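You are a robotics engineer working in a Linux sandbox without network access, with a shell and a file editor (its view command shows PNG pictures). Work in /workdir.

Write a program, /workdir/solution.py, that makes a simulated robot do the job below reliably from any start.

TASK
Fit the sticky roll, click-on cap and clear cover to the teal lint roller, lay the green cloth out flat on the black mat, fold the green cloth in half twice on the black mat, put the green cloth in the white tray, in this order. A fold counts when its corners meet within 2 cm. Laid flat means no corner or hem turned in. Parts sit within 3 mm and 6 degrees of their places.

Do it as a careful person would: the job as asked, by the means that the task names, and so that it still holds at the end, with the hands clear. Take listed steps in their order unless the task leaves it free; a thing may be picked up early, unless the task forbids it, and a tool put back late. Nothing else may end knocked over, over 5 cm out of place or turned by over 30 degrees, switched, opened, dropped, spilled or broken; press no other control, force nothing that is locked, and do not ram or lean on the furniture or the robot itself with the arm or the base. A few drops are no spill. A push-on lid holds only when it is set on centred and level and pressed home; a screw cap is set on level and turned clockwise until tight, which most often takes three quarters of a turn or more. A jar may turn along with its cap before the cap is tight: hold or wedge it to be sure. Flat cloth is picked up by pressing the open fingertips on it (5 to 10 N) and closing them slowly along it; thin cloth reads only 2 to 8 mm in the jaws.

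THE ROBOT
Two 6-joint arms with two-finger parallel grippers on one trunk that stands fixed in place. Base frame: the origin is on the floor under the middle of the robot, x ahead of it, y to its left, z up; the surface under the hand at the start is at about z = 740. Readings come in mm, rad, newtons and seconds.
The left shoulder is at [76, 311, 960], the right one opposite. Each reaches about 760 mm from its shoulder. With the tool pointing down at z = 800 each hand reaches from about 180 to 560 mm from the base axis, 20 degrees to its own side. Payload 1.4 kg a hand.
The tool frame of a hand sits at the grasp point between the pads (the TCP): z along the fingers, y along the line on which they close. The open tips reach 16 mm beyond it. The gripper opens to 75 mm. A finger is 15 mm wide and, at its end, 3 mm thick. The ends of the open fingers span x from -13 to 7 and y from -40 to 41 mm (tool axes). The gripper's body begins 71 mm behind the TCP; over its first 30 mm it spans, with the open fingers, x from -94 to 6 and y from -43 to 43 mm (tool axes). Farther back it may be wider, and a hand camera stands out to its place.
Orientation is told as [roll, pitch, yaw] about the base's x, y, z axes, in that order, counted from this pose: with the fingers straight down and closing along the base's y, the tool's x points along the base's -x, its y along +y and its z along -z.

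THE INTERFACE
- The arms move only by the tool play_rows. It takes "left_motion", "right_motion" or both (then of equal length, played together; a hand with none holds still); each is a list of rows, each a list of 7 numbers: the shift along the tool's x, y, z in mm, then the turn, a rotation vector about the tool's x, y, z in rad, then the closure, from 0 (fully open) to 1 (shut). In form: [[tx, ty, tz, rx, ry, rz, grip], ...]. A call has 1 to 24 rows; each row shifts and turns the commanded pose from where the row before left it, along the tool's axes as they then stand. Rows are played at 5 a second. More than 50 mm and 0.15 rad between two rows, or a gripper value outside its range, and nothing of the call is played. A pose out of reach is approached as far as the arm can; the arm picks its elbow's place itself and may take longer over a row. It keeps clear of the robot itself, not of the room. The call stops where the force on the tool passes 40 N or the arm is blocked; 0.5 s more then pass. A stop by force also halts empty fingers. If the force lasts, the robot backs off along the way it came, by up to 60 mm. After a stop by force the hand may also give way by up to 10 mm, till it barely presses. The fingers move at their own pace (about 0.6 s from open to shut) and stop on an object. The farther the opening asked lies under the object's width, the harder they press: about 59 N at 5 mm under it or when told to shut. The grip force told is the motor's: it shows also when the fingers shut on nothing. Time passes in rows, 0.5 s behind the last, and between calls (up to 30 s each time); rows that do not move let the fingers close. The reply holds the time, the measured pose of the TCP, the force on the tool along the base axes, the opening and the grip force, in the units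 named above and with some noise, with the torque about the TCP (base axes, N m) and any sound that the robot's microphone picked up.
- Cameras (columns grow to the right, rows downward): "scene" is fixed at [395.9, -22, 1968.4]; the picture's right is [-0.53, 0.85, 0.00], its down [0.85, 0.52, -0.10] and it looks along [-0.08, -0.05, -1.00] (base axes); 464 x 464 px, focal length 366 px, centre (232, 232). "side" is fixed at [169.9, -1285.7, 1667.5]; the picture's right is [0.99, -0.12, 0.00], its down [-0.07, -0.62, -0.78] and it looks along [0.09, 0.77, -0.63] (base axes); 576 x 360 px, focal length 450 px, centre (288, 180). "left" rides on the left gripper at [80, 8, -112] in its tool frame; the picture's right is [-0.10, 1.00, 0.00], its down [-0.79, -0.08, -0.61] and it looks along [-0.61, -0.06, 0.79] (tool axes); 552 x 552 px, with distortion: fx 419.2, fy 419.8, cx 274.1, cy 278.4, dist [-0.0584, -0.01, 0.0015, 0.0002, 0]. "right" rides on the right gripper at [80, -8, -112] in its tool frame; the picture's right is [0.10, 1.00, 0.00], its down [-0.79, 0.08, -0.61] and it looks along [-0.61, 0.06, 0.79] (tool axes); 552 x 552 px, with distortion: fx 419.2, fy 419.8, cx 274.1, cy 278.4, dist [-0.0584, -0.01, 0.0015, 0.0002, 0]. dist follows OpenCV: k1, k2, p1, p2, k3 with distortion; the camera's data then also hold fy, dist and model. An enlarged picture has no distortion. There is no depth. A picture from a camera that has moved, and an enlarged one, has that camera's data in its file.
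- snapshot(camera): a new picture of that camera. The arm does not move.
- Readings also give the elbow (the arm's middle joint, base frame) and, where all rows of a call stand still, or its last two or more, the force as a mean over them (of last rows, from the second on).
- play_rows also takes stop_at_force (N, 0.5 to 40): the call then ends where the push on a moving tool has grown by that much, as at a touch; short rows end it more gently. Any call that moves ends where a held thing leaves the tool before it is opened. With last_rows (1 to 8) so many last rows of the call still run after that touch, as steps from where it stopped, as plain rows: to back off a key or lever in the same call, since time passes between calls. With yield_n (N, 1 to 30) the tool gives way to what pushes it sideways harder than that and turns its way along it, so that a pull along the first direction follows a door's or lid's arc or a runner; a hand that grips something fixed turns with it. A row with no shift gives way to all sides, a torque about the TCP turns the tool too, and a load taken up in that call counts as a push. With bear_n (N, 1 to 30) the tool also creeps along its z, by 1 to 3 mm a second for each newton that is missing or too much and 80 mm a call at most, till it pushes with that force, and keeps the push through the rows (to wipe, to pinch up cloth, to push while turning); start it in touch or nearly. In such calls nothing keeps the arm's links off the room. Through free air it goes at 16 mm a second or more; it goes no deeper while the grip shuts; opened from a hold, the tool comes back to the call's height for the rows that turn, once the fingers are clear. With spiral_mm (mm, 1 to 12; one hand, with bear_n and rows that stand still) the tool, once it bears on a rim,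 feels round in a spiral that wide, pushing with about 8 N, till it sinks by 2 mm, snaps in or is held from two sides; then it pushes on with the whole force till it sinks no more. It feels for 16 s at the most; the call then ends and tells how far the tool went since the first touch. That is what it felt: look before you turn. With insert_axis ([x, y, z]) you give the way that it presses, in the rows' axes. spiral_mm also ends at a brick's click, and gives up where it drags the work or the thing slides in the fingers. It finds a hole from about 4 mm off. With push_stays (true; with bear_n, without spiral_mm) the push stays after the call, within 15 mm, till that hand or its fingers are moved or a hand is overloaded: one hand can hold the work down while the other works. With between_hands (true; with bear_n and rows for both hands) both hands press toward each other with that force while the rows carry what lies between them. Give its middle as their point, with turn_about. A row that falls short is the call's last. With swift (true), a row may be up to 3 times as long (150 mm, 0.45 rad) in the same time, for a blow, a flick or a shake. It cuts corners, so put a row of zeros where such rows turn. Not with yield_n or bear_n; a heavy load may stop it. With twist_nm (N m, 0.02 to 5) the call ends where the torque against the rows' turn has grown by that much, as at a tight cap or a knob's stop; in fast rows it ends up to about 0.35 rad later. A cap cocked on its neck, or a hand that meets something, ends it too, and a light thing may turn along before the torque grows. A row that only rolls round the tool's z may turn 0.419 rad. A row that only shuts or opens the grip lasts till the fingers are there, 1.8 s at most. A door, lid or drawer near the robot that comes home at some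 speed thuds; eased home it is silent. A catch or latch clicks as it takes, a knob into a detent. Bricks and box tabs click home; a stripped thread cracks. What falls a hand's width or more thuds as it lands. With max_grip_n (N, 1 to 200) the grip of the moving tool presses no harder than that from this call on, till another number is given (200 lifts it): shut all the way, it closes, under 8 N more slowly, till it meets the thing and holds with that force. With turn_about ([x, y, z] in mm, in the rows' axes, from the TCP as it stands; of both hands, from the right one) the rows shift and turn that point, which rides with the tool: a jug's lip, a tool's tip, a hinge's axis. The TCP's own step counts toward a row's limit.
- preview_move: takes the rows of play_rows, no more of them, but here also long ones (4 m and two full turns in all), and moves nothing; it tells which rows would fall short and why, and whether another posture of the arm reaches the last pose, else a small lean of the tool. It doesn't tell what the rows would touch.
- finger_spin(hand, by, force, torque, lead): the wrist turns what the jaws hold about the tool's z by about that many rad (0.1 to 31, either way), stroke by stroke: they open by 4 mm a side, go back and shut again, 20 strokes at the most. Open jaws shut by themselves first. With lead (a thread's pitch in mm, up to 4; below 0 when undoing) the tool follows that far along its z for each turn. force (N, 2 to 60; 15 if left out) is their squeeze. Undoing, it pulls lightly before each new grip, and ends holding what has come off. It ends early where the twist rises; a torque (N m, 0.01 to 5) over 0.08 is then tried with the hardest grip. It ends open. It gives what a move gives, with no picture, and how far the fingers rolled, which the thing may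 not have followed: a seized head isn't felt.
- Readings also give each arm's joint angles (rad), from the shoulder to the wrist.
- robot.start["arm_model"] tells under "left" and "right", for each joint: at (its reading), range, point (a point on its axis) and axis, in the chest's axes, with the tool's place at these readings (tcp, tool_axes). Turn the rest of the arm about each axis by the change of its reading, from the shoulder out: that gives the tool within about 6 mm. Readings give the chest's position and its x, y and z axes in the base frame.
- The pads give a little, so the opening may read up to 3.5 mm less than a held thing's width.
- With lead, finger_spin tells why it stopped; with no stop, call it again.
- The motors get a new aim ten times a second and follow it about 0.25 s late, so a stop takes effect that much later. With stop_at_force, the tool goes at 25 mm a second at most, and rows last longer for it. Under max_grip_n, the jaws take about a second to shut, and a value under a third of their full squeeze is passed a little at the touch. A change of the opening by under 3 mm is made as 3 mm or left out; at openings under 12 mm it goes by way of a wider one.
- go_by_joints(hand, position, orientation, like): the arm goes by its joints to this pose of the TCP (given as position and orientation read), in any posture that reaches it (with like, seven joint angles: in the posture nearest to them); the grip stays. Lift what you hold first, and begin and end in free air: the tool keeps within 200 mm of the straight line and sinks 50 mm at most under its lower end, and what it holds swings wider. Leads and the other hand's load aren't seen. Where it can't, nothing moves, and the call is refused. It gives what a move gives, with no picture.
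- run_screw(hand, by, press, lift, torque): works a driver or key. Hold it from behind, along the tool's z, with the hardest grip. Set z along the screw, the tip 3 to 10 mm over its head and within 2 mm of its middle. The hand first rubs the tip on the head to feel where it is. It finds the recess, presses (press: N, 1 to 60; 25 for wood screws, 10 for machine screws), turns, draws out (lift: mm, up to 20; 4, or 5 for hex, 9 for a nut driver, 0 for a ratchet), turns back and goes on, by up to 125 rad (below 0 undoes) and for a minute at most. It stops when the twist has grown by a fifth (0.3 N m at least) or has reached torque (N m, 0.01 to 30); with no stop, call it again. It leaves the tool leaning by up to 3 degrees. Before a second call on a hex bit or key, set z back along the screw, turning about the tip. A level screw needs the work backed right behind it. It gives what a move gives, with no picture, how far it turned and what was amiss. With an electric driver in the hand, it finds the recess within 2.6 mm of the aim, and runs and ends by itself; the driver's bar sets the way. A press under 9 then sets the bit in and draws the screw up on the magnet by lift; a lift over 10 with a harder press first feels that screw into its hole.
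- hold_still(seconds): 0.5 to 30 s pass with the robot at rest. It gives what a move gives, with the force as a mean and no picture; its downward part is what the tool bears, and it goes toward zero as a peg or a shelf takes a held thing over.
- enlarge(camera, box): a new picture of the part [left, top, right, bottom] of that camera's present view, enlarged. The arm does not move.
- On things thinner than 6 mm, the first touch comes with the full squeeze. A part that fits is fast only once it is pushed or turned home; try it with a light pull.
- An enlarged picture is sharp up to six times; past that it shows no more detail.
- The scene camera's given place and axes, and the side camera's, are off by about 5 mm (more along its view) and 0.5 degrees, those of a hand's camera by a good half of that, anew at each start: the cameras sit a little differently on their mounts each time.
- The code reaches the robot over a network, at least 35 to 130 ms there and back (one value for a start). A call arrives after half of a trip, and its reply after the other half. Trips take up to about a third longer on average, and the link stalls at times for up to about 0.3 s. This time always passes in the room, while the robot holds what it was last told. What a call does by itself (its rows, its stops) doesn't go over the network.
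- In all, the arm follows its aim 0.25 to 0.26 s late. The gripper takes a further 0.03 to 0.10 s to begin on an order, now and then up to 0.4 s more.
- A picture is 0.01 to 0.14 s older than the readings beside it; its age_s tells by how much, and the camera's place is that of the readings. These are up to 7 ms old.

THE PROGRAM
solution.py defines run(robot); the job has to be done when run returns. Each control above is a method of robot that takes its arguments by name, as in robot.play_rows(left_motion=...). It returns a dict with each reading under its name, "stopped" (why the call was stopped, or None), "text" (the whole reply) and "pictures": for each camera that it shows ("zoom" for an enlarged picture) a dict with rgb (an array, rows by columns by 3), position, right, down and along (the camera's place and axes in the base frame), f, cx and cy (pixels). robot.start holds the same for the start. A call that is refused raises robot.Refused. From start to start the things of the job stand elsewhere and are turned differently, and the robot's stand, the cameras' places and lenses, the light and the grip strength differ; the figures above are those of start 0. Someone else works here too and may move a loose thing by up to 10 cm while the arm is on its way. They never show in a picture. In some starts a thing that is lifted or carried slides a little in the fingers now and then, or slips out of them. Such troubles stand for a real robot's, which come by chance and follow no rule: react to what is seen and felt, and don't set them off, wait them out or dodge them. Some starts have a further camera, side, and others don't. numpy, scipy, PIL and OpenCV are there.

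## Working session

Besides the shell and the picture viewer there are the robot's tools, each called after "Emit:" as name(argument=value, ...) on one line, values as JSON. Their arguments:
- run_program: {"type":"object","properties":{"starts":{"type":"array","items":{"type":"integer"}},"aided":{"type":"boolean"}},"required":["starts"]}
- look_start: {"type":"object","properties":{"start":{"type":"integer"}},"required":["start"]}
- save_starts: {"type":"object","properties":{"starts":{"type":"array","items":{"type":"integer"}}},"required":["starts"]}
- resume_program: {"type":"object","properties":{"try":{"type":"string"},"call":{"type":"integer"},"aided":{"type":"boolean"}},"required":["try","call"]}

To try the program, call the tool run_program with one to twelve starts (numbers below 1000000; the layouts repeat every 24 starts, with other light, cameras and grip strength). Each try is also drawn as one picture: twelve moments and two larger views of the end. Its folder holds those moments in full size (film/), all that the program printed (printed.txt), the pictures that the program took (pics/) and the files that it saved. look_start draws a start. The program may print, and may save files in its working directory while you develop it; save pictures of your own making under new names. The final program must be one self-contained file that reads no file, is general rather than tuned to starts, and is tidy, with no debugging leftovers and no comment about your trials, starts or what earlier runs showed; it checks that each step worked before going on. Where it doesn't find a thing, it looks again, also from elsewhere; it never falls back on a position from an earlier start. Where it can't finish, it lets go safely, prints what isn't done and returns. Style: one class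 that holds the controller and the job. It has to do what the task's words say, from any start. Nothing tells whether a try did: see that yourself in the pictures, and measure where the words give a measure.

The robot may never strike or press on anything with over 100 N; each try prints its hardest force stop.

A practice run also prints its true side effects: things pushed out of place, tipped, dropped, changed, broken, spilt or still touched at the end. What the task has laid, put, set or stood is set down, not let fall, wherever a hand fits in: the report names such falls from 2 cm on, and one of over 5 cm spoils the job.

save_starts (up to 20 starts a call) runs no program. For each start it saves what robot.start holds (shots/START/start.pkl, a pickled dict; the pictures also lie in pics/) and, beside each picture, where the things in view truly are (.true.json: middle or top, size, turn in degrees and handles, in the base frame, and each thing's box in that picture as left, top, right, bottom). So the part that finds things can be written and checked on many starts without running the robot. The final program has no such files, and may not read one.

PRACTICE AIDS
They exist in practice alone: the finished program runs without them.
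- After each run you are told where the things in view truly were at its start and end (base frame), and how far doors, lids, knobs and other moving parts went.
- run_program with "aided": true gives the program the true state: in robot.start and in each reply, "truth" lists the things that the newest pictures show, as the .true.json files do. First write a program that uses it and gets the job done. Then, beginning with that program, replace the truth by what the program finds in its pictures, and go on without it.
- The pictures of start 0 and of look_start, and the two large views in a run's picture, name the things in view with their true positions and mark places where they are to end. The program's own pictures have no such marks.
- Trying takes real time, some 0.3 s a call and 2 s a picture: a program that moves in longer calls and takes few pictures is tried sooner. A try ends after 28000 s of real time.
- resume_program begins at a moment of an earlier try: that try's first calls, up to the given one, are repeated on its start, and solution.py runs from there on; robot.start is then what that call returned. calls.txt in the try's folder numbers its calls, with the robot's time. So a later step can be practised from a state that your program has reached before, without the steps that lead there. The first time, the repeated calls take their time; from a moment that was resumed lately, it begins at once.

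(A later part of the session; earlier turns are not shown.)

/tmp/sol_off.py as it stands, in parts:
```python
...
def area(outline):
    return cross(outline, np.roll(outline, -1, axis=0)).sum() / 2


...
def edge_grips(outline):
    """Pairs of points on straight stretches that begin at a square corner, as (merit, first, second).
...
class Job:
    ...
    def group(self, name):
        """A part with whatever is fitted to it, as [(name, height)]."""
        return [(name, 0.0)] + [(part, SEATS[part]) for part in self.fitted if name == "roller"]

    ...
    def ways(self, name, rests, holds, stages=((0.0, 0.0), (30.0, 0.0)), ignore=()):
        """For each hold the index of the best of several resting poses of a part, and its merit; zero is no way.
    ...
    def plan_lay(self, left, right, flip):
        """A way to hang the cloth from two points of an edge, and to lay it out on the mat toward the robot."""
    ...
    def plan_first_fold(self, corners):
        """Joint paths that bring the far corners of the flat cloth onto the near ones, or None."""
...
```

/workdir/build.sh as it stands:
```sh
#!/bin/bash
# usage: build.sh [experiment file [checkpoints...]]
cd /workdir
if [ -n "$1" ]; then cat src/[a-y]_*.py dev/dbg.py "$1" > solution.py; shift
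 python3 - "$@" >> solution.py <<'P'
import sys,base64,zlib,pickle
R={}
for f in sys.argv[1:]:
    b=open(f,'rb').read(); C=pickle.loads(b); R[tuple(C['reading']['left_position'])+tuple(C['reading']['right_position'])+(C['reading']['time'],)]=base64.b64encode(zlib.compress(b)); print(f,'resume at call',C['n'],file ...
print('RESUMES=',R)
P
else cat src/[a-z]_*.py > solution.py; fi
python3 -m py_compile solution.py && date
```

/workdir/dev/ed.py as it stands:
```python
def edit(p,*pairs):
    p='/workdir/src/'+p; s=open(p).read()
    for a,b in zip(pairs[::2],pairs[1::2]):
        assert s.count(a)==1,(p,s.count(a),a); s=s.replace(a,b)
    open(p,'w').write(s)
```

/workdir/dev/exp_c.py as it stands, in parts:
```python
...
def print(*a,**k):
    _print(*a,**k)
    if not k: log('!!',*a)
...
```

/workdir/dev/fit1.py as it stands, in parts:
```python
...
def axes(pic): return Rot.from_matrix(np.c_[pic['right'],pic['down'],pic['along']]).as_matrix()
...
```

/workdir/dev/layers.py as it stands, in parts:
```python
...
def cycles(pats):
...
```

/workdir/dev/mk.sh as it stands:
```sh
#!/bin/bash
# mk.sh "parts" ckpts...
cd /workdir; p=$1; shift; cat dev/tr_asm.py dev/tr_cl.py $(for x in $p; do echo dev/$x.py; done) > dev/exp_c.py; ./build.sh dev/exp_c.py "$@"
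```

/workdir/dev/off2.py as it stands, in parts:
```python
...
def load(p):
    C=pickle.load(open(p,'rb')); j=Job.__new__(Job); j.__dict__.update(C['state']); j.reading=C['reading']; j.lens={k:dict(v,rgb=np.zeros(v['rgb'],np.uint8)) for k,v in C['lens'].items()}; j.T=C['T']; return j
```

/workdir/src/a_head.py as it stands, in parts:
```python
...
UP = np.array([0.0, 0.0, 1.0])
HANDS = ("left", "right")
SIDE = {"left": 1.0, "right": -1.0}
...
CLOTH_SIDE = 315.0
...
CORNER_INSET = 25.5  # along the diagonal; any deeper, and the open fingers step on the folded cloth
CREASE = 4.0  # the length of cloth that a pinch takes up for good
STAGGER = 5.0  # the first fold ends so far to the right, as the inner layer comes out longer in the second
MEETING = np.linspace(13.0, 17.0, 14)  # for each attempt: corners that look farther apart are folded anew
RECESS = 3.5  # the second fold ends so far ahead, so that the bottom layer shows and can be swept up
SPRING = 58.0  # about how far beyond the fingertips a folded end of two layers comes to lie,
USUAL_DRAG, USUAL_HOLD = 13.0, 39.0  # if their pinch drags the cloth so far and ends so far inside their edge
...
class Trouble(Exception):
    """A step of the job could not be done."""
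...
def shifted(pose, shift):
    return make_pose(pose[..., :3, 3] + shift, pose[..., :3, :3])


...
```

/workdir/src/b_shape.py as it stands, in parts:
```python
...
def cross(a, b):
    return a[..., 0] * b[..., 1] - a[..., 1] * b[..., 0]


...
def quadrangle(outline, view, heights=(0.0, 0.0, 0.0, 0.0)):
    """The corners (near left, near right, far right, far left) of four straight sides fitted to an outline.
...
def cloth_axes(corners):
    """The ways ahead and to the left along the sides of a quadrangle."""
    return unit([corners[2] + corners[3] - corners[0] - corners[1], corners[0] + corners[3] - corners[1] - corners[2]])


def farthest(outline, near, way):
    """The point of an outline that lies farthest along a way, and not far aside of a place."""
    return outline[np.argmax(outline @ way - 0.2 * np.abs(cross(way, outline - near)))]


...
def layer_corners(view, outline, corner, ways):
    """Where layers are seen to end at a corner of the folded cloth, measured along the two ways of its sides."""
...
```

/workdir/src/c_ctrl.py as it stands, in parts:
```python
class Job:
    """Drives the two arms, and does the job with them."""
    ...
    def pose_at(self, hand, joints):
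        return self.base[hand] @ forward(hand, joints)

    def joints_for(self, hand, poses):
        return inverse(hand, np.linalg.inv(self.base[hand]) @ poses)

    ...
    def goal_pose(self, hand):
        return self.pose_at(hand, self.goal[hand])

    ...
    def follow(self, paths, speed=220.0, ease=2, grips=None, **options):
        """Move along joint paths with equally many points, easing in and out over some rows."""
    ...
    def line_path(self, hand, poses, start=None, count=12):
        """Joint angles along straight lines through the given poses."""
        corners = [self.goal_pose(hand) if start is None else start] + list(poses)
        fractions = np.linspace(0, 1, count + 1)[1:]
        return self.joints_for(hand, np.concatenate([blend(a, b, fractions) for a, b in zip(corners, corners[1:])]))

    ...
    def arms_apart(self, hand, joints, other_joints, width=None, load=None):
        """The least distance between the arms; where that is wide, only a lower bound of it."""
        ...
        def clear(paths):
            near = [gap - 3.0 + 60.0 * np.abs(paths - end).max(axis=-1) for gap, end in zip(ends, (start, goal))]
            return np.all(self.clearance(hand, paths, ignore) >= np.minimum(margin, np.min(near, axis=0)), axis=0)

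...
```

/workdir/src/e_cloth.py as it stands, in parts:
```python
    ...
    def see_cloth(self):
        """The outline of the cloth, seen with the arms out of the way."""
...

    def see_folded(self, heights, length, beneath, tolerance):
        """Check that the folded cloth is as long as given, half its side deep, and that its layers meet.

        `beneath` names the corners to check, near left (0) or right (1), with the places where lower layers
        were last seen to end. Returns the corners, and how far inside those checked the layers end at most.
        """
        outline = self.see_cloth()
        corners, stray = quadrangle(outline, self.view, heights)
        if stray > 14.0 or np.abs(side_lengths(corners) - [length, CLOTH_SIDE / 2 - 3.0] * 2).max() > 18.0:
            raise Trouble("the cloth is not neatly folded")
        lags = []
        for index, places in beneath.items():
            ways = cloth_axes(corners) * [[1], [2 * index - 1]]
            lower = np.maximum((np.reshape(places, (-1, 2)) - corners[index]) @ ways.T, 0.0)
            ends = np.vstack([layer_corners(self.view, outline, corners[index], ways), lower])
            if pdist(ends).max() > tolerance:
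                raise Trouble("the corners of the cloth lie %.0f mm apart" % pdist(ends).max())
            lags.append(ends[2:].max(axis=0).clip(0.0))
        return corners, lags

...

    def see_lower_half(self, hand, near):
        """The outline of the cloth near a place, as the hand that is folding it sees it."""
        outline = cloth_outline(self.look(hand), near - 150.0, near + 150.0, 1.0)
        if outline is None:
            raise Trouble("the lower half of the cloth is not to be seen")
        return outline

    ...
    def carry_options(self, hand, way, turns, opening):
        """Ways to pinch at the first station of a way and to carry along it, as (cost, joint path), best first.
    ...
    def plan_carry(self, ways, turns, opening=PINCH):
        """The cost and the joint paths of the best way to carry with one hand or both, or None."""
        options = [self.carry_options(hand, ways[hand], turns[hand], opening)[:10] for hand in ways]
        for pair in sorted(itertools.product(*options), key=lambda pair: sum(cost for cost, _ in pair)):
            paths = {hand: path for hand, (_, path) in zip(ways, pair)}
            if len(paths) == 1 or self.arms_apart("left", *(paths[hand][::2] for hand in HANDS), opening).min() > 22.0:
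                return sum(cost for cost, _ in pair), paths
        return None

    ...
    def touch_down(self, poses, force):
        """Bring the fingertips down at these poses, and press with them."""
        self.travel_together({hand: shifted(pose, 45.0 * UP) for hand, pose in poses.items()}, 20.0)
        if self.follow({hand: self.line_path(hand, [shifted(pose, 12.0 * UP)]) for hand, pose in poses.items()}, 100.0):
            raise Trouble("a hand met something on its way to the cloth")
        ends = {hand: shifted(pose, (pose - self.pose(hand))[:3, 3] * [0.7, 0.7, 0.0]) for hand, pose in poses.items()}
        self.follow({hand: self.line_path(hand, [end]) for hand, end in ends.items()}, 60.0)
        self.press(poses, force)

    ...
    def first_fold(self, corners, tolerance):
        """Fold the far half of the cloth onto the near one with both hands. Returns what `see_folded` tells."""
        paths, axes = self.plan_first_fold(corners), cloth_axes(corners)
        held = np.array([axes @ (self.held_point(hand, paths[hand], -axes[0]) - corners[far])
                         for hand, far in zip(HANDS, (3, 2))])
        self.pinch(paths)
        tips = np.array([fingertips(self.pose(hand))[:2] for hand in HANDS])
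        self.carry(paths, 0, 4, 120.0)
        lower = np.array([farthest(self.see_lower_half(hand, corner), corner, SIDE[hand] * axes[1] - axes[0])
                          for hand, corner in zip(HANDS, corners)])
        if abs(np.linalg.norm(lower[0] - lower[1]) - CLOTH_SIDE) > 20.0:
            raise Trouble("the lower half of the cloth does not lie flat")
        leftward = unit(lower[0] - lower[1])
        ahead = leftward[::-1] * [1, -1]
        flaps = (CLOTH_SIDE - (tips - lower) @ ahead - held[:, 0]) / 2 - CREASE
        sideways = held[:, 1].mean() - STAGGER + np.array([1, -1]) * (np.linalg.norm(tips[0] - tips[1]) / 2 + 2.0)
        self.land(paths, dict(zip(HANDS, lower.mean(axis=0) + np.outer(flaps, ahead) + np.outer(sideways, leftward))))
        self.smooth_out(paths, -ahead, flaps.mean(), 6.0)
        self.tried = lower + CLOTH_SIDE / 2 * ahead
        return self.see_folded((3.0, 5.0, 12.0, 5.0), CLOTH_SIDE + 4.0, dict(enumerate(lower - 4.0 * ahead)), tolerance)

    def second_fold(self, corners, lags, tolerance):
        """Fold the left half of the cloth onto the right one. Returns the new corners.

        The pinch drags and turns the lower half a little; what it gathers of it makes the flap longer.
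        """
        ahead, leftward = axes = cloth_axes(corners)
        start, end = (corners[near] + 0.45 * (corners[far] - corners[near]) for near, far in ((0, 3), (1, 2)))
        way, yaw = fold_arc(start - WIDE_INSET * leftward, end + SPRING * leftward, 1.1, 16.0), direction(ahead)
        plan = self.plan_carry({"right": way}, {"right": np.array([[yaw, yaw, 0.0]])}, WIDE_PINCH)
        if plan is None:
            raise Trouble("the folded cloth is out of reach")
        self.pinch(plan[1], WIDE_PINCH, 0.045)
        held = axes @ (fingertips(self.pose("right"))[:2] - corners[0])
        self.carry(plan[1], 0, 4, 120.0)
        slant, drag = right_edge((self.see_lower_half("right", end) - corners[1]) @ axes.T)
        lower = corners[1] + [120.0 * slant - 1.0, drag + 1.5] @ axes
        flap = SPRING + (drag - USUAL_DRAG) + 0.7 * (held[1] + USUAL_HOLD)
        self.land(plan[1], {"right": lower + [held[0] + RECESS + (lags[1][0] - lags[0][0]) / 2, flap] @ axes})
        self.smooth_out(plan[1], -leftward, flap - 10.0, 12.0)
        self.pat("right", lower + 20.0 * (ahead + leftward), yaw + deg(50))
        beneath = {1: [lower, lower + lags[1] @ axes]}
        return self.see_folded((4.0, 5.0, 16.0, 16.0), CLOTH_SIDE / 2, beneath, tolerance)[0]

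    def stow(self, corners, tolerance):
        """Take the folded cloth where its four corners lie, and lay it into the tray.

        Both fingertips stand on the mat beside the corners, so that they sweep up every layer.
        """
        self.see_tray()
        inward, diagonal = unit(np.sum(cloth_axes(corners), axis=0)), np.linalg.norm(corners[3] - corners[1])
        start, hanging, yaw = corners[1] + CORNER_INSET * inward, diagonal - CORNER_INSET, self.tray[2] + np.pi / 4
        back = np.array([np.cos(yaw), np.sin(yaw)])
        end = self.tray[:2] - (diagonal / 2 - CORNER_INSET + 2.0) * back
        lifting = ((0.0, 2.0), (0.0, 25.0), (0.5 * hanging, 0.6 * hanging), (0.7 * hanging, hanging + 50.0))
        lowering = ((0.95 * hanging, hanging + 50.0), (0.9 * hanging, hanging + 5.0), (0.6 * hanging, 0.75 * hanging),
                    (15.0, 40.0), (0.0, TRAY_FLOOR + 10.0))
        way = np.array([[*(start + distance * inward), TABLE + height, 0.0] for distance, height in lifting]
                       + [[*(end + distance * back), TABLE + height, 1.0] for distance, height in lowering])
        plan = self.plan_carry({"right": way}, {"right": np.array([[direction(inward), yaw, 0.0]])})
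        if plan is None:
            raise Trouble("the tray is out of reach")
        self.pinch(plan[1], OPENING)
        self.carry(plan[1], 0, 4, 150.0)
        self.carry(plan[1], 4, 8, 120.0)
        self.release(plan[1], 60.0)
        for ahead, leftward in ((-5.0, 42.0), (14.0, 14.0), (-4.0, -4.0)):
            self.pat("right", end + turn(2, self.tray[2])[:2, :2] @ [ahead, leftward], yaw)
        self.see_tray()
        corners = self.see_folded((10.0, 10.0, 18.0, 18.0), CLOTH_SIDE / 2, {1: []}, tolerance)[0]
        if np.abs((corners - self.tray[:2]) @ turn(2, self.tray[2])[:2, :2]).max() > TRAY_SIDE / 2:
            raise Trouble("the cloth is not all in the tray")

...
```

```bash
cd /workdir && rm -rf dev/bak5 && cp -r src dev/bak5 && python3 - <<'EOF'
exec(open('dev/ed.py').read())
edit('a_head.py','MEETING = np.linspace(13.0, 17.0, 14)','MEETING = np.linspace(13.0, 18.0, 30)','SPRING = 58.0','SPRING = 56.5')
edit('b_shape.py','''def farthest(outline, near, way):
    """The point of an outline that lies farthest along a way, and not far aside of a place."""
    return outline[np.argmax(outline @ way - 0.2 * np.abs(cross(way, outline - near)))]
''','''def near_corners(outlines, before):
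    """The near left and near right corner, each from its own outline, not far aside of where they lay before."""
    ahead, leftward = cloth_axes(before)
    return np.array([outline[np.argmax(outline @ way - 0.2 * np.abs(cross(way, outline - corner)))]
                     for outline, corner, way in zip(outlines, before, (leftward - ahead, -leftward - ahead))])
''')
edit('e_cloth.py','''    def see_folded(self, heights, length, beneath, tolerance):
        """Check that the folded cloth is as long as given, half its side deep, and that its layers meet.
''','''    def check_folded(self, heights, length, beneath, tolerance):
        """Check that the cloth as last seen is as long as given, half its side deep, and that its layers meet.
''','''        outline = self.see_cloth()
        corners, stray = quadrangle(outline, self.view, heights)
''','''        corners, stray = quadrangle(self.outline, self.view, heights)
''','layer_corners(self.view, outline, corners[index], ways)','layer_corners(self.view, self.outline, corners[index], ways)',
'''    def see_lower_half(self, hand, near):''','''    def see_close(self, hand, near):''',
'''raise Trouble("the lower half of the cloth is not to be seen")''','''raise Trouble("the %s hand does not see the cloth" % hand)''',
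'''        options = [self.carry_options(hand, ways[hand], turns[hand], opening)[:10] for hand in ways]
''','''        def with_approach(hand, path):
            return np.vstack([self.joints_for(hand, shifted(self.pose_at(hand, path[0]), HOVER * UP)), path[::2]])

        options = [self.carry_options(hand, ways[hand], turns[hand], opening)[:10] for hand in ways]
''','''            if len(paths) == 1 or self.arms_apart("left", *(paths[hand][::2] for hand in HANDS), opening).min() > 22.0:
''','''            if len(paths) == 1 or self.arms_apart("left", *map(with_approach, paths, paths.values()), opening).min() > 28.0:
''','shifted(pose, 45.0 * UP) for hand, pose in poses.items()}, 20.0)','shifted(pose, HOVER * UP) for hand, pose in poses.items()}, 20.0)',
'''Returns what `see_folded` tells."""''','''Returns what `check_folded` tells.

        The hands look at the near corners from the same places before and after, to tell what the fold has hidden.
        """''',
'''        lower = np.array([farthest(self.see_lower_half(hand, corner), corner, SIDE[hand] * axes[1] - axes[0])
                          for hand, corner in zip(HANDS, corners)])
''','''        lookouts = {hand: self.goal_pose(hand) for hand in HANDS}
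        lower = near_corners(map(self.see_close, HANDS, corners), corners)
''','''        self.tried = lower + CLOTH_SIDE / 2 * ahead
        return self.see_folded((3.0, 5.0, 12.0, 5.0), CLOTH_SIDE + 4.0, dict(enumerate(lower - 4.0 * ahead)), tolerance)
''','''        self.tried = lower + CLOTH_SIDE / 2 * ahead
        self.follow({hand: self.line_path(hand, [pose]) for hand, pose in lookouts.items()}, 120.0)
        hidden = lower - near_corners(map(self.see_close, HANDS, corners), corners)
        beneath = dict(enumerate(near_corners([self.see_cloth()] * 2, corners) + hidden))
        return self.check_folded((3.0, 5.0, 12.0, 5.0), CLOTH_SIDE + 4.0, beneath, tolerance)
''','self.see_lower_half("right", end)','self.see_close("right", end)',
'''        beneath = {1: [lower, lower + lags[1] @ axes]}
        return self.see_folded(''','''        self.see_cloth()
        beneath = {1: [lower, lower + lags[1] @ axes]}
        return self.check_folded(''','''        corners = self.see_folded((10.0''','''        self.see_cloth()
        corners = self.check_folded((10.0''')
edit('a_head.py','CREASE = 4.0','HOVER = 45.0  # from so high the fingertips come straight down on the cloth\nCREASE = 4.0')
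EOF
sed -i 's/see_lower_half/see_close/g; s/see_folded/check_folded/g' dev/tr_cl.py; grep -n "farthest(" src/*.py; awk 'length>120{print FILENAME": "FNR}' src/*.py; cat dev/ksim.py | head -40; ls dev/cks | head -50
```

```text
src/e_cloth.py: 123
# planning-only simulation of the assembly with fallen parts
import sys; sys.path.insert(0,'/workdir/dev')
from off import *
import builtins
import off
class Sim(Job):
    def play(s,aims,grips=None,**o):
        for h,p in aims.items():
            s.aim[h]=np.array(p[-1])
            if grips and h in grips: s.grip[h]=float(np.broadcast_to(grips[h],len(p))[-1])
        s.rows+=len(p)
    def true_joints(s,h): return s.goal[h]
    def settle(s,*a): pass
    def wrong_way_round(s,*a): return False
    def width(s,h):
        if h=='left' and s.grip[h]>.99: return s.grip_on(s.want)[0]-1
        return (1-s.grip[h])*75
    def look(s,c,p=None): return dict(camera=c)
    def note_cloth(s,v):
        s.n=getattr(s,"n",0)+1
        if s.n>10: raise KeyboardInterrupt
    def inspect_held(s,v): pass
    def measure(s,v,n,p,*a,**k): return s.T[n],1.0
    def find(s,v,n,*a):
        if n=="roll" and s.T[n][:3,2]@(arm_base("left")-midpoint(n,s.T[n]))<0: s.T[n]=settled(n,turned_over(n,s.T[n]))
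        s.note(n,s.T[n]); return True
    def grasp(s,n,p,h):
        s.want=n; s.acts.append(f'take {n} {np.degrees(np.arctan2(np.hypot(*h[:2,2]),-h[2,2])):.0f}'); Job.grasp(s,n,p,h)
        e=np.abs(s.held_pose()[:3,2:]-p[:3,2:]).max(); assert e<.1,('hold',e)
    def let_go(s):
        if s.held:
            s.T[s.held]=settled(s.held,s.held_pose()); s.acts.append(f'put {np.degrees(np.arccos(np.clip(s.held_pose()[2,2],-1,1))):.0f}')
        Job.let_go(s)
    def press_home(s): s.acts.append('FIT'); s.held=None; Job.let_go(s); return True
    def height_on_roller(s,n): return 0.0
    def route(s,h,g,m,i):
        t=time.time(); p=Job.route(s,h,g,m,i); s.tmax=max(s.tmax,time.time()-t)
        if s.held: z=forward(h,p)[:,2,3]; s.over=max(s.over,z.max()-max(z[0],z[-1]))
        return p
def make(f,s):
dev/cks
```

```bash
cd /workdir && python3 - <<'EOF'
exec(open('dev/ed.py').read())
edit('e_cloth.py','''        def with_approach(hand, path):
            return np.vstack([self.joints_for(hand, shifted(self.pose_at(hand, path[0]), HOVER * UP)), path[::2]])

''','''        def apart(paths):
            over = {hand: self.joints_for(hand, shifted(self.pose_at(hand, paths[hand][0]), HOVER * UP)) for hand in HANDS}
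            return self.arms_apart("left", *(np.vstack([over[hand], paths[hand][::2]]) for hand in HANDS), opening).min()

''','self.arms_apart("left", *map(with_approach, paths, paths.values()), opening).min() > 28.0','apart(paths) > 28.0')
edit('e_cloth.py','''        def apart(paths):
            over = {hand: self.joints_for(hand, shifted(self.pose_at(hand, paths[hand][0]), HOVER * UP)) for hand in HANDS}
            return self.arms_apart("left", *(np.vstack([over[hand], paths[hand][::2]]) for hand in HANDS), opening).min()
''','''        def postures(hand, path):
            return np.vstack([self.joints_for(hand, shifted(self.pose_at(hand, path[0]), HOVER * UP)), path[::2]])

        def apart(paths):
            return self.arms_apart("left", *(postures(hand, paths[hand]) for hand in HANDS), opening).min()
''')
EOF
awk 'length>120{print FILENAME": "FNR}' src/*.py; ./build.sh; python3 dev/undef.py | grep -v "unused local"; cat dev/off2.py; ls runs/082_start20/*.pkl | head -30
```

```text
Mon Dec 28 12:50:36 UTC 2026
undefined attrs set()
unused {'__init__', 'work'}
import sys,pickle,glob
exec(''.join(open(f).read() for f in sorted(glob.glob('/workdir/src/[a-y]_*.py'))))
np.set_printoptions(precision=2,suppress=True,linewidth=200)
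def load(p):
    C=pickle.load(open(p,'rb')); j=Job.__new__(Job); j.__dict__.update(C['state']); j.reading=C['reading']; j.lens={k:dict(v,rgb=np.zeros(v['rgb'],np.uint8)) for k,v in C['lens'].items()}; j.T=C['T']; return j
runs/082_start20/ck_asm.pkl
runs/082_start20/ck_cal.pkl
runs/082_start20/ck_cap.pkl
runs/082_start20/ck_cover.pkl
runs/082_start20/ck_f1.pkl
runs/082_start20/ck_f2.pkl
runs/082_start20/ck_flat.pkl
runs/082_start20/ck_roll.pkl
runs/082_start20/ck_see207.pkl
runs/082_start20/ck_see221.pkl
runs/082_start20/ck_see239.pkl
runs/082_start20/ck_see257.pkl
runs/082_start20/ck_see282.pkl
runs/082_start20/ck_see305.pkl
runs/082_start20/ck_see341.pkl
runs/082_start20/ck_see343.pkl
runs/082_start20/ck_see357.pkl
runs/082_start20/ck_see375.pkl
runs/082_start20/ck_see393.pkl
runs/082_start20/ck_see411.pkl
runs/082_start20/ck_see434.pkl
runs/082_start20/ck_see457.pkl
runs/082_start20/ck_see493.pkl
runs/082_start20/ck_see495.pkl
runs/082_start20/ck_see506.pkl
runs/082_start20/ck_see520.pkl
runs/082_start20/ck_see538.pkl
runs/082_start20/ck_see556.pkl
runs/082_start20/ck_see574.pkl
runs/082_start20/ck_see592.pkl
```

```bash
cd /workdir && cat > dev/apart2.py <<'EOF'
exec(open('dev/off2.py').read())
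_aa=Job.arms_apart; A=[]
def aa(s,*a,**k): r=_aa(s,*a,**k); A.append(np.min(r)); return r
Job.arms_apart=aa
for f in sorted(glob.glob('runs/082*/ck_flat.pkl')+glob.glob('runs/061*/ck_flat.pkl')):
    j=load(f); c=pickle.load(open(f,'rb'))['extra']['c']; A.clear(); p=j.plan_first_fold(c); print(f[5:17],p is not None,np.round(A))
n=ok=0; hist=[]
for f in sorted(glob.glob('runs/082*/ck_see*.pkl'))[::2]:
    j=load(f); o=j.outline; share=area(o)/315**2
    if not .3<share<.95: continue
    g=sorted([g for g in edge_grips(o) if g[0]>.2],key=lambda g:-g[0])[:3]; row=[]
    for m,a,b in g:
        for args in ((a,b,False),(b,a,True)):
            A.clear(); p=j.plan_lay(*args)
            if A: row.append((round(m,1),bool(p),int(max(A))))
    print(f[5:],round(share,2),[(float(a),b,c) for a,b,c in row])
EOF
python3 dev/apart2.py
```

```text
061_start0/c True [68.]
061_start14/ True [62.]
061_start18/ True [58.]
061_start19/ True [66.]
061_start21/ True [73.]
061_start5/c True [73.]
082_start15/ True [56.]
082_start16/ True [58.]
082_start19/ True [56.]
082_start20/ True [54.]
082_start15/ck_see279.pkl 0.4 []
082_start15/ck_see310.pkl 0.83 [(1.7, True, 32), (0.8, True, 36), (0.7, True, 61)]
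082_start15/ck_see457.pkl 0.45 [(1.9, True, 54), (0.8, True, 73), (0.8, True, 66)]
082_start15/ck_see606.pkl 0.32 []
082_start15/ck_see633.pkl 0.46 [(0.5, False, -16)]
082_start15/ck_see661.pkl 0.41 [(0.7, True, 40)]
082_start15/ck_see699.pkl 0.58 [(1.0, True, 29), (0.7, True, 62), (0.7, True, 43)]
082_start15/ck_see845.pkl 0.4 [(0.6, False, 13), (0.4, False, -12), (0.3, True, 72)]Traceback (most recent call last):
  File "/workdir/dev/apart2.py", line 9, in <module>
    j=load(f); o=j.outline; share=area(o)/315**2
                                  ~~~~^^^
  File "<string>", line 690, in area
    axis = normalize_axis_tuple(axis, a.ndim, allow_duplicate=True)
    axis = tuple(normalize_axis_index(ax, ndim, argname) for ax in axis)
    axis = tuple(normalize_axis_index(ax, ndim, argname) for ax in axis)
                 ~~~~~~~~~~~~~~~~~~~~^^^^^^^^^^^^^^^^^^^
numpy.exceptions.AxisError: axis 0 is out of bounds for array of dimension 0
```

```bash
cd /workdir && dev/mk.sh "e12"
```

```text
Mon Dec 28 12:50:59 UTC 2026
```

Emit:
run_program(starts=[332,333,20,319], aided=true)

```text
start 332: the program ran to its end; ended at 2368 s after 1216 calls; force stops 0; side effects: none; picture: runs/105_start332/film.png
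truly, at the start (base frame, mm): teal lint roller middle [533.0, 208.0, 832.0], turned -178.0 degrees; sticky roll middle [474.0, 313.0, 790.0], turned 93.0 degrees; clear cover middle [706.0, 162.0, 800.0], turned 175.0 degrees; click-on cap middle [635.0, 159.0, 746.0], turned 176.0 degrees; green cloth middle [372.0, 304.0, 764.0], its own corners [[293.0, 354.0, 758.0], [364.0, 258.0, 741.0], [325.0, 227.0, 780.0], [457.0, 429.0, 746.0]], 22% lying open; black mat top [475.0, -105.0, 740.0], turned -90.0 degrees; cloth tray top [385.0, -485.0, 744.0], turned -90.0 degrees
truly, at the end (base frame, mm): teal lint roller middle [550.0, 417.0, 832.0], turned -149.0 degrees; sticky roll middle [550.0, 418.0, 864.0], turned 109.0 degrees; clear cover middle [550.0, 418.0, 874.0], turned -177.0 degrees; click-on cap middle [550.0, 417.0, 921.0], turned -169.0 degrees; green cloth middle [401.0, -483.0, 752.0], its own corners [[324.0, -553.0, 763.0], [323.0, -563.0, 753.0], [330.0, -565.0, 752.0], [320.0, -548.0, 746.0]], 27% lying open; black mat top [475.0, -105.0, 740.0], turned -90.0 degrees; cloth tray top [385.0, -486.0, 744.0], turned -90.0 degrees; white tray middle [385.0, -486.0, 752.0], turned -90.0 degrees
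Trying again: the roller slipped out of the fingers
Trying again: the fingers missed the cloth
Trying again: the fingers missed the cloth
Trying again: the fingers missed the cloth
Trying again: the fingers missed the cloth
Trying again: the fingers missed the cloth
Trying again: the fingers missed the cloth
Trying again: the fingers missed the cloth
Trying again: the fingers missed the cloth
Trying again: the fingers missed the cloth
Trying again: the fingers missed the cloth

start 333: the program ran to its end; ended at 964 s after 542 calls; force stops 2, the hardest at 40 N; side effects: none; picture: runs/105_start333/film.png
truly, at the start (base frame, mm): teal lint roller middle [490.0, 96.0, 832.0], turned -78.0 degrees; sticky roll middle [697.0, 91.0, 790.0], turned 96.0 degrees; clear cover middle [603.0, 72.0, 800.0], turned -51.0 degrees; click-on cap middle [537.0, 200.0, 746.0], turned 129.0 degrees; green cloth middle [345.0, 120.0, 763.0], its own corners [[259.0, 162.0, 743.0], [342.0, 78.0, 741.0], [270.0, 74.0, 766.0], [437.0, 245.0, 744.0]], 23% lying open; black mat top [475.0, -205.0, 740.0], turned -90.0 degrees; cloth tray top [385.0, -585.0, 744.0], turned -90.0 degrees
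truly, at the end (base frame, mm): teal lint roller middle [480.0, 418.0, 832.0], turned -38.0 degrees; sticky roll middle [481.0, 417.0, 864.0], turned -177.0 degrees; clear cover middle [481.0, 417.0, 874.0], turned -12.0 degrees; click-on cap middle [480.0, 418.0, 921.0], turned 159.0 degrees; green cloth middle [387.0, -590.0, 755.0], its own corners [[314.0, -672.0, 753.0], [316.0, -669.0, 750.0], [310.0, -662.0, 746.0], [314.0, -665.0, 758.0]], 25% lying open; black mat top [475.0, -205.0, 740.0], turned -90.0 degrees; cloth tray top [385.0, -585.0, 744.0], turned -90.0 degrees; white tray middle [385.0, -585.0, 752.0], turned -90.0 degrees
Trying again: the cloth could not be carried: stopped in row 5 (right hand): the held thing left the tool; the commanded pose is now the measured one
Trying again: the cloth could not be carried: stopped in row 5 (right hand): the held thing left the tool; the commanded pose is now the measured one
Trying again: the fingers missed the cloth
Trying again: a hand met something on its way to the cloth
Trying again: the fingers missed the cloth

start 20: the program ran to its end; ended at 2242 s after 1157 calls; force stops 0; side effects: none; picture: runs/105_start20/film.png
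truly, at the start (base frame, mm): teal lint roller middle [533.0, 208.0, 832.0], turned -178.0 degrees; sticky roll middle [474.0, 313.0, 790.0], turned 93.0 degrees; clear cover middle [706.0, 162.0, 800.0], turned 175.0 degrees; click-on cap middle [635.0, 159.0, 746.0], turned 176.0 degrees; green cloth middle [372.0, 304.0, 764.0], its own corners [[293.0, 354.0, 758.0], [364.0, 258.0, 741.0], [325.0, 227.0, 780.0], [457.0, 429.0, 746.0]], 22% lying open; black mat top [475.0, -105.0, 740.0], turned -90.0 degrees; cloth tray top [385.0, -485.0, 744.0], turned -90.0 degrees
truly, at the end (base frame, mm): teal lint roller middle [398.0, 573.0, 832.0], turned -122.0 degrees; sticky roll middle [399.0, 572.0, 864.0], turned 140.0 degrees; clear cover middle [399.0, 572.0, 874.0], turned -130.0 degrees; click-on cap middle [398.0, 573.0, 921.0], turned -141.0 degrees; green cloth middle [388.0, -491.0, 753.0], its own corners [[315.0, -579.0, 753.0], [316.0, -567.0, 756.0], [312.0, -550.0, 759.0], [308.0, -571.0, 747.0]], 26% lying open; black mat top [475.0, -105.0, 740.0], turned -90.0 degrees; cloth tray top [385.0, -486.0, 744.0], turned -90.0 degrees; white tray middle [385.0, -486.0, 752.0], turned -90.0 degrees
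Trying again: the fingers missed the cloth
Trying again: the fingers missed the cloth
Trying again: the fingers missed the cloth
Trying again: the fingers missed the cloth

start 319: the program ran to its end; ended at 1867 s after 965 calls; force stops 1, the hardest at 40 N; side effects: none; picture: runs/105_start319/film.png
truly, at the start (base frame, mm): teal lint roller middle [426.0, 212.0, 832.0], turned -102.0 degrees; sticky roll middle [699.0, 214.0, 790.0], turned -99.0 degrees; clear cover middle [478.0, 319.0, 800.0], turned 89.0 degrees; click-on cap middle [589.0, 167.0, 746.0], turned -170.0 degrees; green cloth middle [298.0, 323.0, 763.0], its own corners [[213.0, 367.0, 758.0], [284.0, 287.0, 742.0], [217.0, 294.0, 761.0], [384.0, 453.0, 743.0]], 22% lying open; black mat top [425.0, -105.0, 740.0], turned -90.0 degrees; cloth tray top [335.0, -485.0, 744.0], turned -90.0 degrees
truly, at the end (base frame, mm): teal lint roller middle [389.0, 598.0, 832.0], turned -45.0 degrees; sticky roll middle [389.0, 599.0, 864.0], turned -46.0 degrees; clear cover middle [389.0, 600.0, 874.0], turned 132.0 degrees; click-on cap middle [389.0, 598.0, 921.0], turned -111.0 degrees; green cloth middle [348.0, -42.0, 745.0], its own corners [[251.0, 100.0, 749.0], [265.0, 116.0, 744.0], [289.0, -203.0, 747.0], [293.0, -210.0, 751.0]], 52% lying open; black mat top [425.0, -105.0, 740.0], turned -90.0 degrees; cloth tray top [335.0, -485.0, 744.0], turned -90.0 degrees; white tray middle [335.0, -485.0, 752.0], turned -90.0 degrees
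Trying again: the fingers missed the cloth
Trying again: the fingers missed the cloth
Trying again: the fingers missed the cloth
Trying again: the cloth could not be carried: stopped in row 8 (right hand): the held thing left the tool; the commanded pose is now the measured one
Trying again: the fingers missed the cloth
Trying again: the fingers missed the cloth
Trying again: the corners of the cloth lie 26 mm apart
```

```bash
cd /workdir; python3 dev/layers.py '105*' 2>&1 | cut -c1-230
```

```text
start20 #346   F1 UR-LR [-1 -3]    UL-LL [ 1 -7]    m[12  9] | x[-1 -3 -3] y[-3 -1 4]        7/13 m 9 | x[1 -1 -7] y[-2 5 8]         13/20 m14 
start20 #502   F1 UR-LR [ 2 -5]    UL-LL [ 2 -4]    m[7 8]   | x[1 3 1] y[-4 -3 10]         14/17 m14 | x[-6 0 -6] y[4 3 15]         16/20 m12 
start20 #699   F1 UR-LR [ 1 -4]    UL-LL [-12 -11]  m[8 9]   | x[-1 -2 8] y[-4 -6 -2]       11/14 m 9 | x[1 -3 2] y[-7 -8 -2]         9/11 m 4 
start20 #869   F1 UR-LR [ 7 -5]    UL-LL [ -2 -10]  m[12 16] | x[8 14 11] y[-7 -9 -4]       17/17 m18 | x[4 4 0] y[-6 -4 1]           8/13 m 2 
start20 #1073  F1 UR-LR [ 1 -3]    UL-LL [-1 -4]    m[6 8]   | x[1 9 2] y[-3 -1 21]         24/26 m24 | x[7 8 4] y[-8 4 21]          29/30 m29 
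start319#250   F1 UR-LR [ 2 -2]    UL-LL [-3 -6]    m[13  4] | x[2 -3 -2] y[-2 -4 8]        12/15 m 8 | x[3 1 -5] y[1 -5 9]          15/17 m17  the fingers missed the cloth
start319#479   F1 UR-LR [ 4 -7]    UL-LL [ -5 -10]  m[12  9] | x[1 9 16] y[-6 -8 10]        22/22 m21 | x[4 8 10] y[-6 -5 13]        20/22 m15 
start319#653   F1 UR-LR [ 3 -6]    UL-LL [  2 -10]  m[12 10] | x[4 1 1] y[-5 -5 -3]          6/11 m19 | x[3 -3 -3] y[-5 -4 -2]        7/12 m 3 
start319#941   F1 UR-LR [ 4 -7]    UL-LL [-14 -16]  m[26 26]  the corners of the cloth lie 26 mm apart
start332#262   F1 UR-LR [ 1 -4]    UL-LL [ 0 -4]    m[ 5 10] | x[1 4 -4] y[-3 -4 6]         13/13 m15 | x[3 -2 -8] y[-5 3 9]         18/18 m20 
start332#429   F1 UR-LR [-1 -6]    UL-LL [ 0 -6]    m[10 10] | x[-1 -1 -1] y[-5 -6 -2]       6/13 m15 | x[-6 -7 -6] y[8 6 9]         11/15 m 2 
start332#748   F1 UR-LR [ 3 -8]    UL-LL [ -5 -13]  m[15 10] | x[3 9 10] y[-7 -17 -12]      19/20 m22 | x[4 3 4] y[-15 -19 -15]      19/20 m 3 
start332#900   F1 UR-LR [-3 -6]    UL-LL [-6 -6]    m[ 2 12] | x[-4 1 5] y[-6 -19 -8]       19/20 m26 | x[-7 -11 -11] y[-4 -11 0]    16/16 m10 
start332#1127  F1 UR-LR [-1 -7]    UL-LL [ -7 -10]  m[17 10] | x[-2 0 4] y[-7 -14 -3]       14/15 m15 | x[10 3 4] y[-17 -15 -5]      20/21 m 7 
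start333#271   F1 UR-LR [12 -4]    UL-LL [  7 -14]  m[ 9 14] | x[11 15 9] y[-4 -8 -4]       17/17 m19 | x[-1 3 -11] y[10 4 6]        14/20 m 3 
start333#459   F1 UR-LR [ 6 -6]    UL-LL [ -3 -11]  m[13 10] | x[4 7 10] y[-6 -13 -7]       15/16 m17 | x[6 4 4] y[-7 -10 -3]        11/13 m 6 
F1 UR-LR,UL-LL 16 median [  2.   -5.5  -2.5 -10. ]  mad [3.  2.2 4.4 5.2]
f2.pinch UR-LR, UL-LL, LL-LR 15 median [  2.  -5.   4. -10.  -3.  12.  13. 306.  -2.]  mad [ 3.   1.5  1.5  8.9  4.4  3.  23.7  7.4  3. ]
f2.carry5 UR-LR, UL-LL, LL-LR 15 median [  2.  -5.   4. -11.  -9.  18.  24.  91.  14.]  mad [ 3.   1.5  1.5  7.4  7.4  4.4 10.4  5.9  4.4]
f2.smoothed UR-LR, UL-LL, LL-LR 15 median [ 1. -5.  3.  0. -6. -6.  4. -2. 12.]  mad [3.  1.5 1.5 4.4 4.4 3.  8.9 8.9 1.5]
f2.SEE UR-LR, UL-LL, LL-LR 15 median [ 1. -5.  3.  0. -6. -5.  4. -2. 11.]  mad [3.  1.5 0.  4.4 5.9 1.5 7.4 8.9 1.5]
st.pinch UR-LR, UL-LL, LL-LR 15 median [  2.  -1.   9.  -2.  -6. -10.   2.   3.  23.]  mad [3.  3.  8.9 3.  4.4 7.4 3.  3.  7.4]
st.carry4 UR-LR, UL-LL, LL-LR 15 median [  0.  -1.   9.  -1.  -5. -11.  -2.   4.  25.]  mad [ 4.4  3.   7.4  3.   4.4  5.9  3.   3.  10.4]
st.carry8 UR-LR, UL-LL, LL-LR 15 median [  2.  -2.   9.  -3.  -5. -10.   1.   2.  24.]  mad [1.5 3.  8.9 3.  4.4 7.4 4.4 3.  8.9]
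st.released UR-LR, UL-LL, LL-LR 15 median [ 2. -4.  8.  0. -5. -6.  0.  6. 20.]  mad [4.4 3.  5.9 3.  3.  3.  7.4 8.9 8.9]
st.SEE UR-LR, UL-LL, LL-LR 15 median [ 3. -5.  4.  0. -6. -5. -3.  6. 12.]  mad [ 3.   4.4  3.   5.9  5.9  1.5  7.4 10.4  3. ]
f2-f1 change 15 median [0. 0. 2. 0.]  mad [1.5 0.  3.  0. ]
st-f2 change rel LR 15 median [ 1.  0. -3.  5. -6.  3.]  mad [3.  4.4 4.4 4.4 3.  3. ]
```

```bash
cd /workdir; python3 - <<'EOF'
import re,glob,ast,numpy as np,sys
sys.path.insert(0,'dev'); from layers import cycles
for r in cycles(['105*']): pass
for f in sorted(glob.glob('runs/105*/log.txt')):
    L=open(f).read().split('\n'); st=None; print(f)
    for i,l in enumerate(L):
        m=re.search(r"pinch \['(\w+)'\]",l)
        if m: st=m.group(1)
        if l.startswith('   gaps') and st in('first_fold','second_fold'): print('  ',st[:3],l[8:170])
EOF
grep -h "MISS" runs/105*/log.txt | cut -c1-260
```

```text
runs/105_start20/log.txt
   fir [12.1  8.9] [[[-2, 2], [2, -1], [1, 4], [10, 0]], [[-3, 4], [0, 1], [-2, -1], [3, 7]]]
   sec [8.8] [[[-1, 5], [4, 1], [-1, 8], [2, 1], [5, 7]]]
   fir [6.9 7.5] [[[-3, -1], [-1, -3], [-1, -1], [4, 0]], [[-2, 4], [1, 2], [-1, 0], [0, 8]]]
   sec [14.5] [[[-3, 4], [-1, 1], [-2, 15], [0, 0], [0, 8]]]
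   fir [7.8 8.7] [[[-7, 4], [-6, 3], [-6, 2], [0, 7]], [[-4, 2], [-2, 1], [-2, -1], [5, 2]]]
   sec [9.4] [[[-3, 4], [-1, 3], [6, 7], [0, 7], [5, 10]]]
   fir [12.1 16. ] [[[-2, 6], [6, -2], [-1, 8], [8, 0]], [[1, 11], [7, 4], [9, 3], [0, 16]]]
   sec [18.3] [[[-2, 12], [7, 1], [4, 5], [3, 3], [11, 19]]]
   fir [5.7 7.9] [[[-1, 0], [1, -2], [1, -1], [5, 0]], [[0, 3], [1, 2], [0, 0], [0, 8]]]
   sec [23.9] [[[-2, 4], [-1, 2], [5, 25], [0, 2], [0, 10]]]
runs/105_start319/log.txt
   fir [13.1  4.4] [[[-3, 2], [2, -3], [-3, 1], [10, 0]], [[-1, 4], [1, 2], [0, 1], [3, 4]]]
   sec [8.3] [[[1, 5], [2, 4], [2, 12], [3, 5], [6, 9]]]
   fir [11.7  9. ] [[[-4, 3], [5, -5], [-3, 3], [0, 5]], [[0, 3], [2, 1], [0, 0], [7, 6]]]
   sec [20.9] [[[-1, 4], [1, 2], [13, 18], [2, 0], [9, 6]]]
   fir [11.6 10. ] [[[-1, 0], [3, -4], [-2, 7], [3, 0]], [[2, 6], [6, 2], [4, 0], [1, 10]]]
   sec [19.3] [[[-1, 4], [2, 1], [-2, 1], [8, 4], [12, 14]]]
   fir [25.7 25.7] [[[-2, 10], [17, -3], [-1, 9], [22, 0]], [[-2, 10], [17, -3], [-1, 9], [22, 0]]]
runs/105_start332/log.txt
   fir [ 4.6 10.4] [[[0, 3], [2, 0], [1, 5], [4, 2]], [[-1, 2], [1, 0], [0, 0], [8, 7]]]
   sec [15.] [[[-1, 13], [9, 1], [1, 9], [3, 5], [11, 12]]]
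   fir [10.4 10.2] [[[0, 4], [6, -1], [1, 0], [10, 0]], [[1, 1], [2, 0], [3, 0], [0, 10]]]
   sec [14.7] [[[-3, 4], [-1, 2], [-2, 5], [0, 7], [1, 17]]]
   fir [15.3 10.3] [[[-4, 12], [6, 0], [-2, 9], [6, 2]], [[1, 3], [3, 1], [1, 0], [7, 8]]]
   sec [21.6] [[[0, 10], [8, -1], [4, 4], [1, 12], [8, 21]]]
   fir [ 1.9 12.2] [[[1, 5], [2, 4], [2, 5], [2, 6]], [[0, 2], [2, 0], [0, 1], [0, 13]]]
   sec [26.3] [[[-1, 1], [1, -1], [2, 10], [0, 13], [0, 26]]]
   fir [17.3  9.5] [[[-2, 8], [13, -1], [0, 6], [0, 11]], [[0, 2], [2, 1], [2, 1], [5, 9]]]
   sec [15.4] [[[-1, 4], [1, 2], [0, 12], [0, 7], [3, 17]]]
runs/105_start333/log.txt
   fir [ 9.  13.5] [[[-1, 0], [1, -1], [2, 8], [2, 0]], [[-1, 6], [1, 5], [12, 1], [7, 6]]]
   sec [18.8] [[[-2, 9], [13, 1], [6, 2], [6, 5], [17, 12]]]
   fir [12.8 10.2] [[[-3, 8], [5, -3], [-2, 8], [2, 8]], [[0, 7], [5, 1], [4, 1], [10, 3]]]
   sec [16.7] [[[-4, 16], [5, 2], [4, 7], [0, 10], [8, 12]]]
#188 t=277 r=207  MISS draw_out [('left', 0.0, 0, ([422, 411, 740], [1, 1, 12]), [421, 409, 740], [17, 3])] [[289, 353, 757], [360, 258, 741], [324, 229, 783], [443, 439, 745]] open 0.22 top 810
#609 t=1140 r=1261  MISS draw_out [('left', 0.0, 0, ([383, 14, 744], [0, -2, 14]), [388, 22, 743], [-41, 4])] [[393, 62, 783], [360, -12, 743], [380, 4, 745], [392, 43, 776]] open 0.21 top 806
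#1006 t=1951 r=2221  MISS draw_out [('left', 0.0, 0, ([458, -34, 740], [-3, 1, 13]), [462, -29, 740], [-39, 12])] [[277, -136, 745], [465, -51, 742], [332, 68, 742], [433, 50, 773]] open 0.42 top 774
#1018 t=1977 r=2243  MISS draw_out [('left', 0.4, 1, ([302, -113, 739], [-1, 2, 12]), [297, -114, 739], [-59, 4])] [[291, -126, 741], [462, -61, 742], [332, 68, 742], [433, 44, 771]] open 0.44 top 778
#342 t=571 r=550  MISS draw_out [('right', 0.0, 0, ([369, -454, 750], [-1, 0, 20]), [368, -454, 750], [-26, 3])] [[250, -528, 761], [254, -542, 756], [257, -536, 752], [255, -538, 746]] open 0.24 top 777
#353 t=590 r=581  MISS draw_out [('right', 0.9, 1, ([311, -518, 750], [-1, 0, 19]), [310, -519, 750], [-41, 4])] [[268, -536, 762], [274, -540, 763], [274, -535, 753], [269, -538, 746]] open 0.24 top 773
#364 t=605 r=602  MISS draw_out [('right', 0.0, 2, ([370, -513, 750], [-3, 0, 19]), [372, -511, 749], [-34, 4])] [[253, -532, 756], [262, -548, 754], [265, -542, 750], [261, -541, 746]] open 0.25 top 771
#808 t=1515 r=1659  MISS draw_out [('left', 0.0, 0, ([336, -111, 739], [-3, 1, 12]), [343, -105, 739], [-56, 4])] [[333, -133, 744], [409, -36, 742], [534, 69, 742], [392, 86, 741]] open 0.43 top 791
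#933 t=1803 r=1976  MISS first_fold [('left', 0.9, 0, ([560, 119, 738], [-2, 1, 11]), [551, 119, 738], [-88, 12]), ('right', 3.2, 0, ([560, -172, 740], [-1, 0, 14]), [548, -171, 740], [91, 12])] [[551, 125, 744], [260, 125, 750], [264, -192, 748], [549, -181, 
#200 t=301 r=240  MISS lay_out [('left', 3.7, 0, ([518, 39, 740], [2, -1, 13]), [510, 44, 739], [-114, 4]), ('right', 0.0, 0, ([394, -218, 740], [-2, 0, 14]), [397, -219, 740], [66, 4])] [[450, 37, 742], [383, -224, 743], [449, -87, 742], [417, 191, 747]] open
#385 t=678 r=683  MISS lay_out [('left', 0.0, 0, ([434, 129, 744], [0, 2, 16]), [422, 126, 743], [-73, 25]), ('right', 2.8, 0, ([476, -26, 741], [-3, -2, 14]), [468, -27, 741], [104, 26])] [[371, 124, 764], [479, -40, 741], [379, -188, 742], [327, -58, 744]] o
#550 t=991 r=1047  MISS lay_out [('left', 0.0, 0, ([311, 70, 745], [-4, 2, 22]), [321, 75, 745], [-50, 25]), ('right', 3.7, 0, ([408, -40, 742], [-4, -2, 15]), [416, -33, 742], [133, 26])] [[508, 14, 742], [434, 127, 752], [438, 185, 761], [507, -13, 743]] ope
#565 t=1020 r=1072  MISS lay_out [('left', 0.0, 1, ([313, 67, 744], [-6, 2, 22]), [324, 74, 745], [-48, 25]), ('right', 5.6, 0, ([418, -39, 742], [-1, -2, 14]), [423, -32, 742], [136, 26])] [[511, 12, 742], [439, 134, 753], [440, 187, 758], [509, -16, 745]] op
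#580 t=1052 r=1104  MISS lay_out [('left', 0.0, 2, ([317, 67, 746], [-4, 1, 19]), [327, 73, 745], [-46, 24]), ('right', 5.0, 0, ([422, -40, 742], [-1, -2, 14]), [429, -32, 742], [136, 26])] [[516, 12, 742], [443, 135, 753], [443, 187, 757], [513, -16, 745]] op
#645 t=1210 r=1269  MISS lay_out [('left', 0.0, 0, ([555, 89, 739], [1, -2, 13]), [555, 89, 739], [-131, 4]), ('right', 2.5, 0, ([267, 67, 740], [-1, -2, 13]), [276, 75, 741], [-55, 10])] [[272, 85, 756], [254, -117, 749], [535, -11, 749], [571, 109, 742]] ope
#661 t=1252 r=1305  MISS lay_out [('left', 0.0, 1, ([550, 96, 739], [0, -1, 14]), [555, 93, 739], [-131, 5]), ('right', 2.8, 0, ([273, 73, 740], [0, -2, 14]), [281, 81, 740], [-54, 10])] [[275, 94, 758], [255, -109, 749], [536, -7, 749], [566, 118, 742]] open 
#676 t=1288 r=1336  MISS lay_out [('left', 0.0, 2, ([545, 104, 738], [-2, 1, 13]), [544, 103, 738], [-130, 4]), ('right', 4.0, 0, ([279, 78, 740], [-2, -3, 13]), [286, 85, 740], [-54, 6])] [[276, 95, 761], [257, -104, 749], [536, 2, 748], [559, 126, 742]] open
#1012 t=1934 r=2075  MISS draw_out [('left', 0.0, 0, ([402, -91, 741], [-3, 2, 12]), [409, -86, 741], [-49, 8])] [[403, -80, 742], [397, -127, 744], [272, -15, 744], [385, 116, 745]] open 0.46 top 780
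#1083 t=2104 r=2252  MISS lay_out [('left', 2.2, 0, ([541, 29, 740], [2, -1, 14]), [530, 30, 740], [-97, 25]), ('right', 0.0, 0, ([422, -234, 740], [-3, 0, 12]), [425, -235, 740], [67, 3])] [[531, 35, 761], [268, 140, 749], [355, -151, 742], [423, -245, 741]] 
#422 t=751 r=765  MISS first_fold [('left', 0.0, 0, ([577, 19, 738], [-1, 1, 12]), [580, 21, 737], [-89, 33]), ('right', 3.3, 0, ([571, -272, 741], [3, 0, 11]), [558, -273, 740], [91, 12])] [[599, 21, 742], [558, -290, 745], [274, -291, 746], [284, 27, 751]] o
#451 t=806 r=809  MISS first_fold [('left', 0.0, 1, ([560, 21, 746], [3, -2, 2]), [559, 22, 746], [-81, 44]), ('right', 3.0, 0, ([582, -272, 742], [0, -1, 0]), [580, -272, 743], [90, 16])] [[598, 27, 742], [573, -289, 742], [286, -295, 745], [282, 24, 751]] op
```

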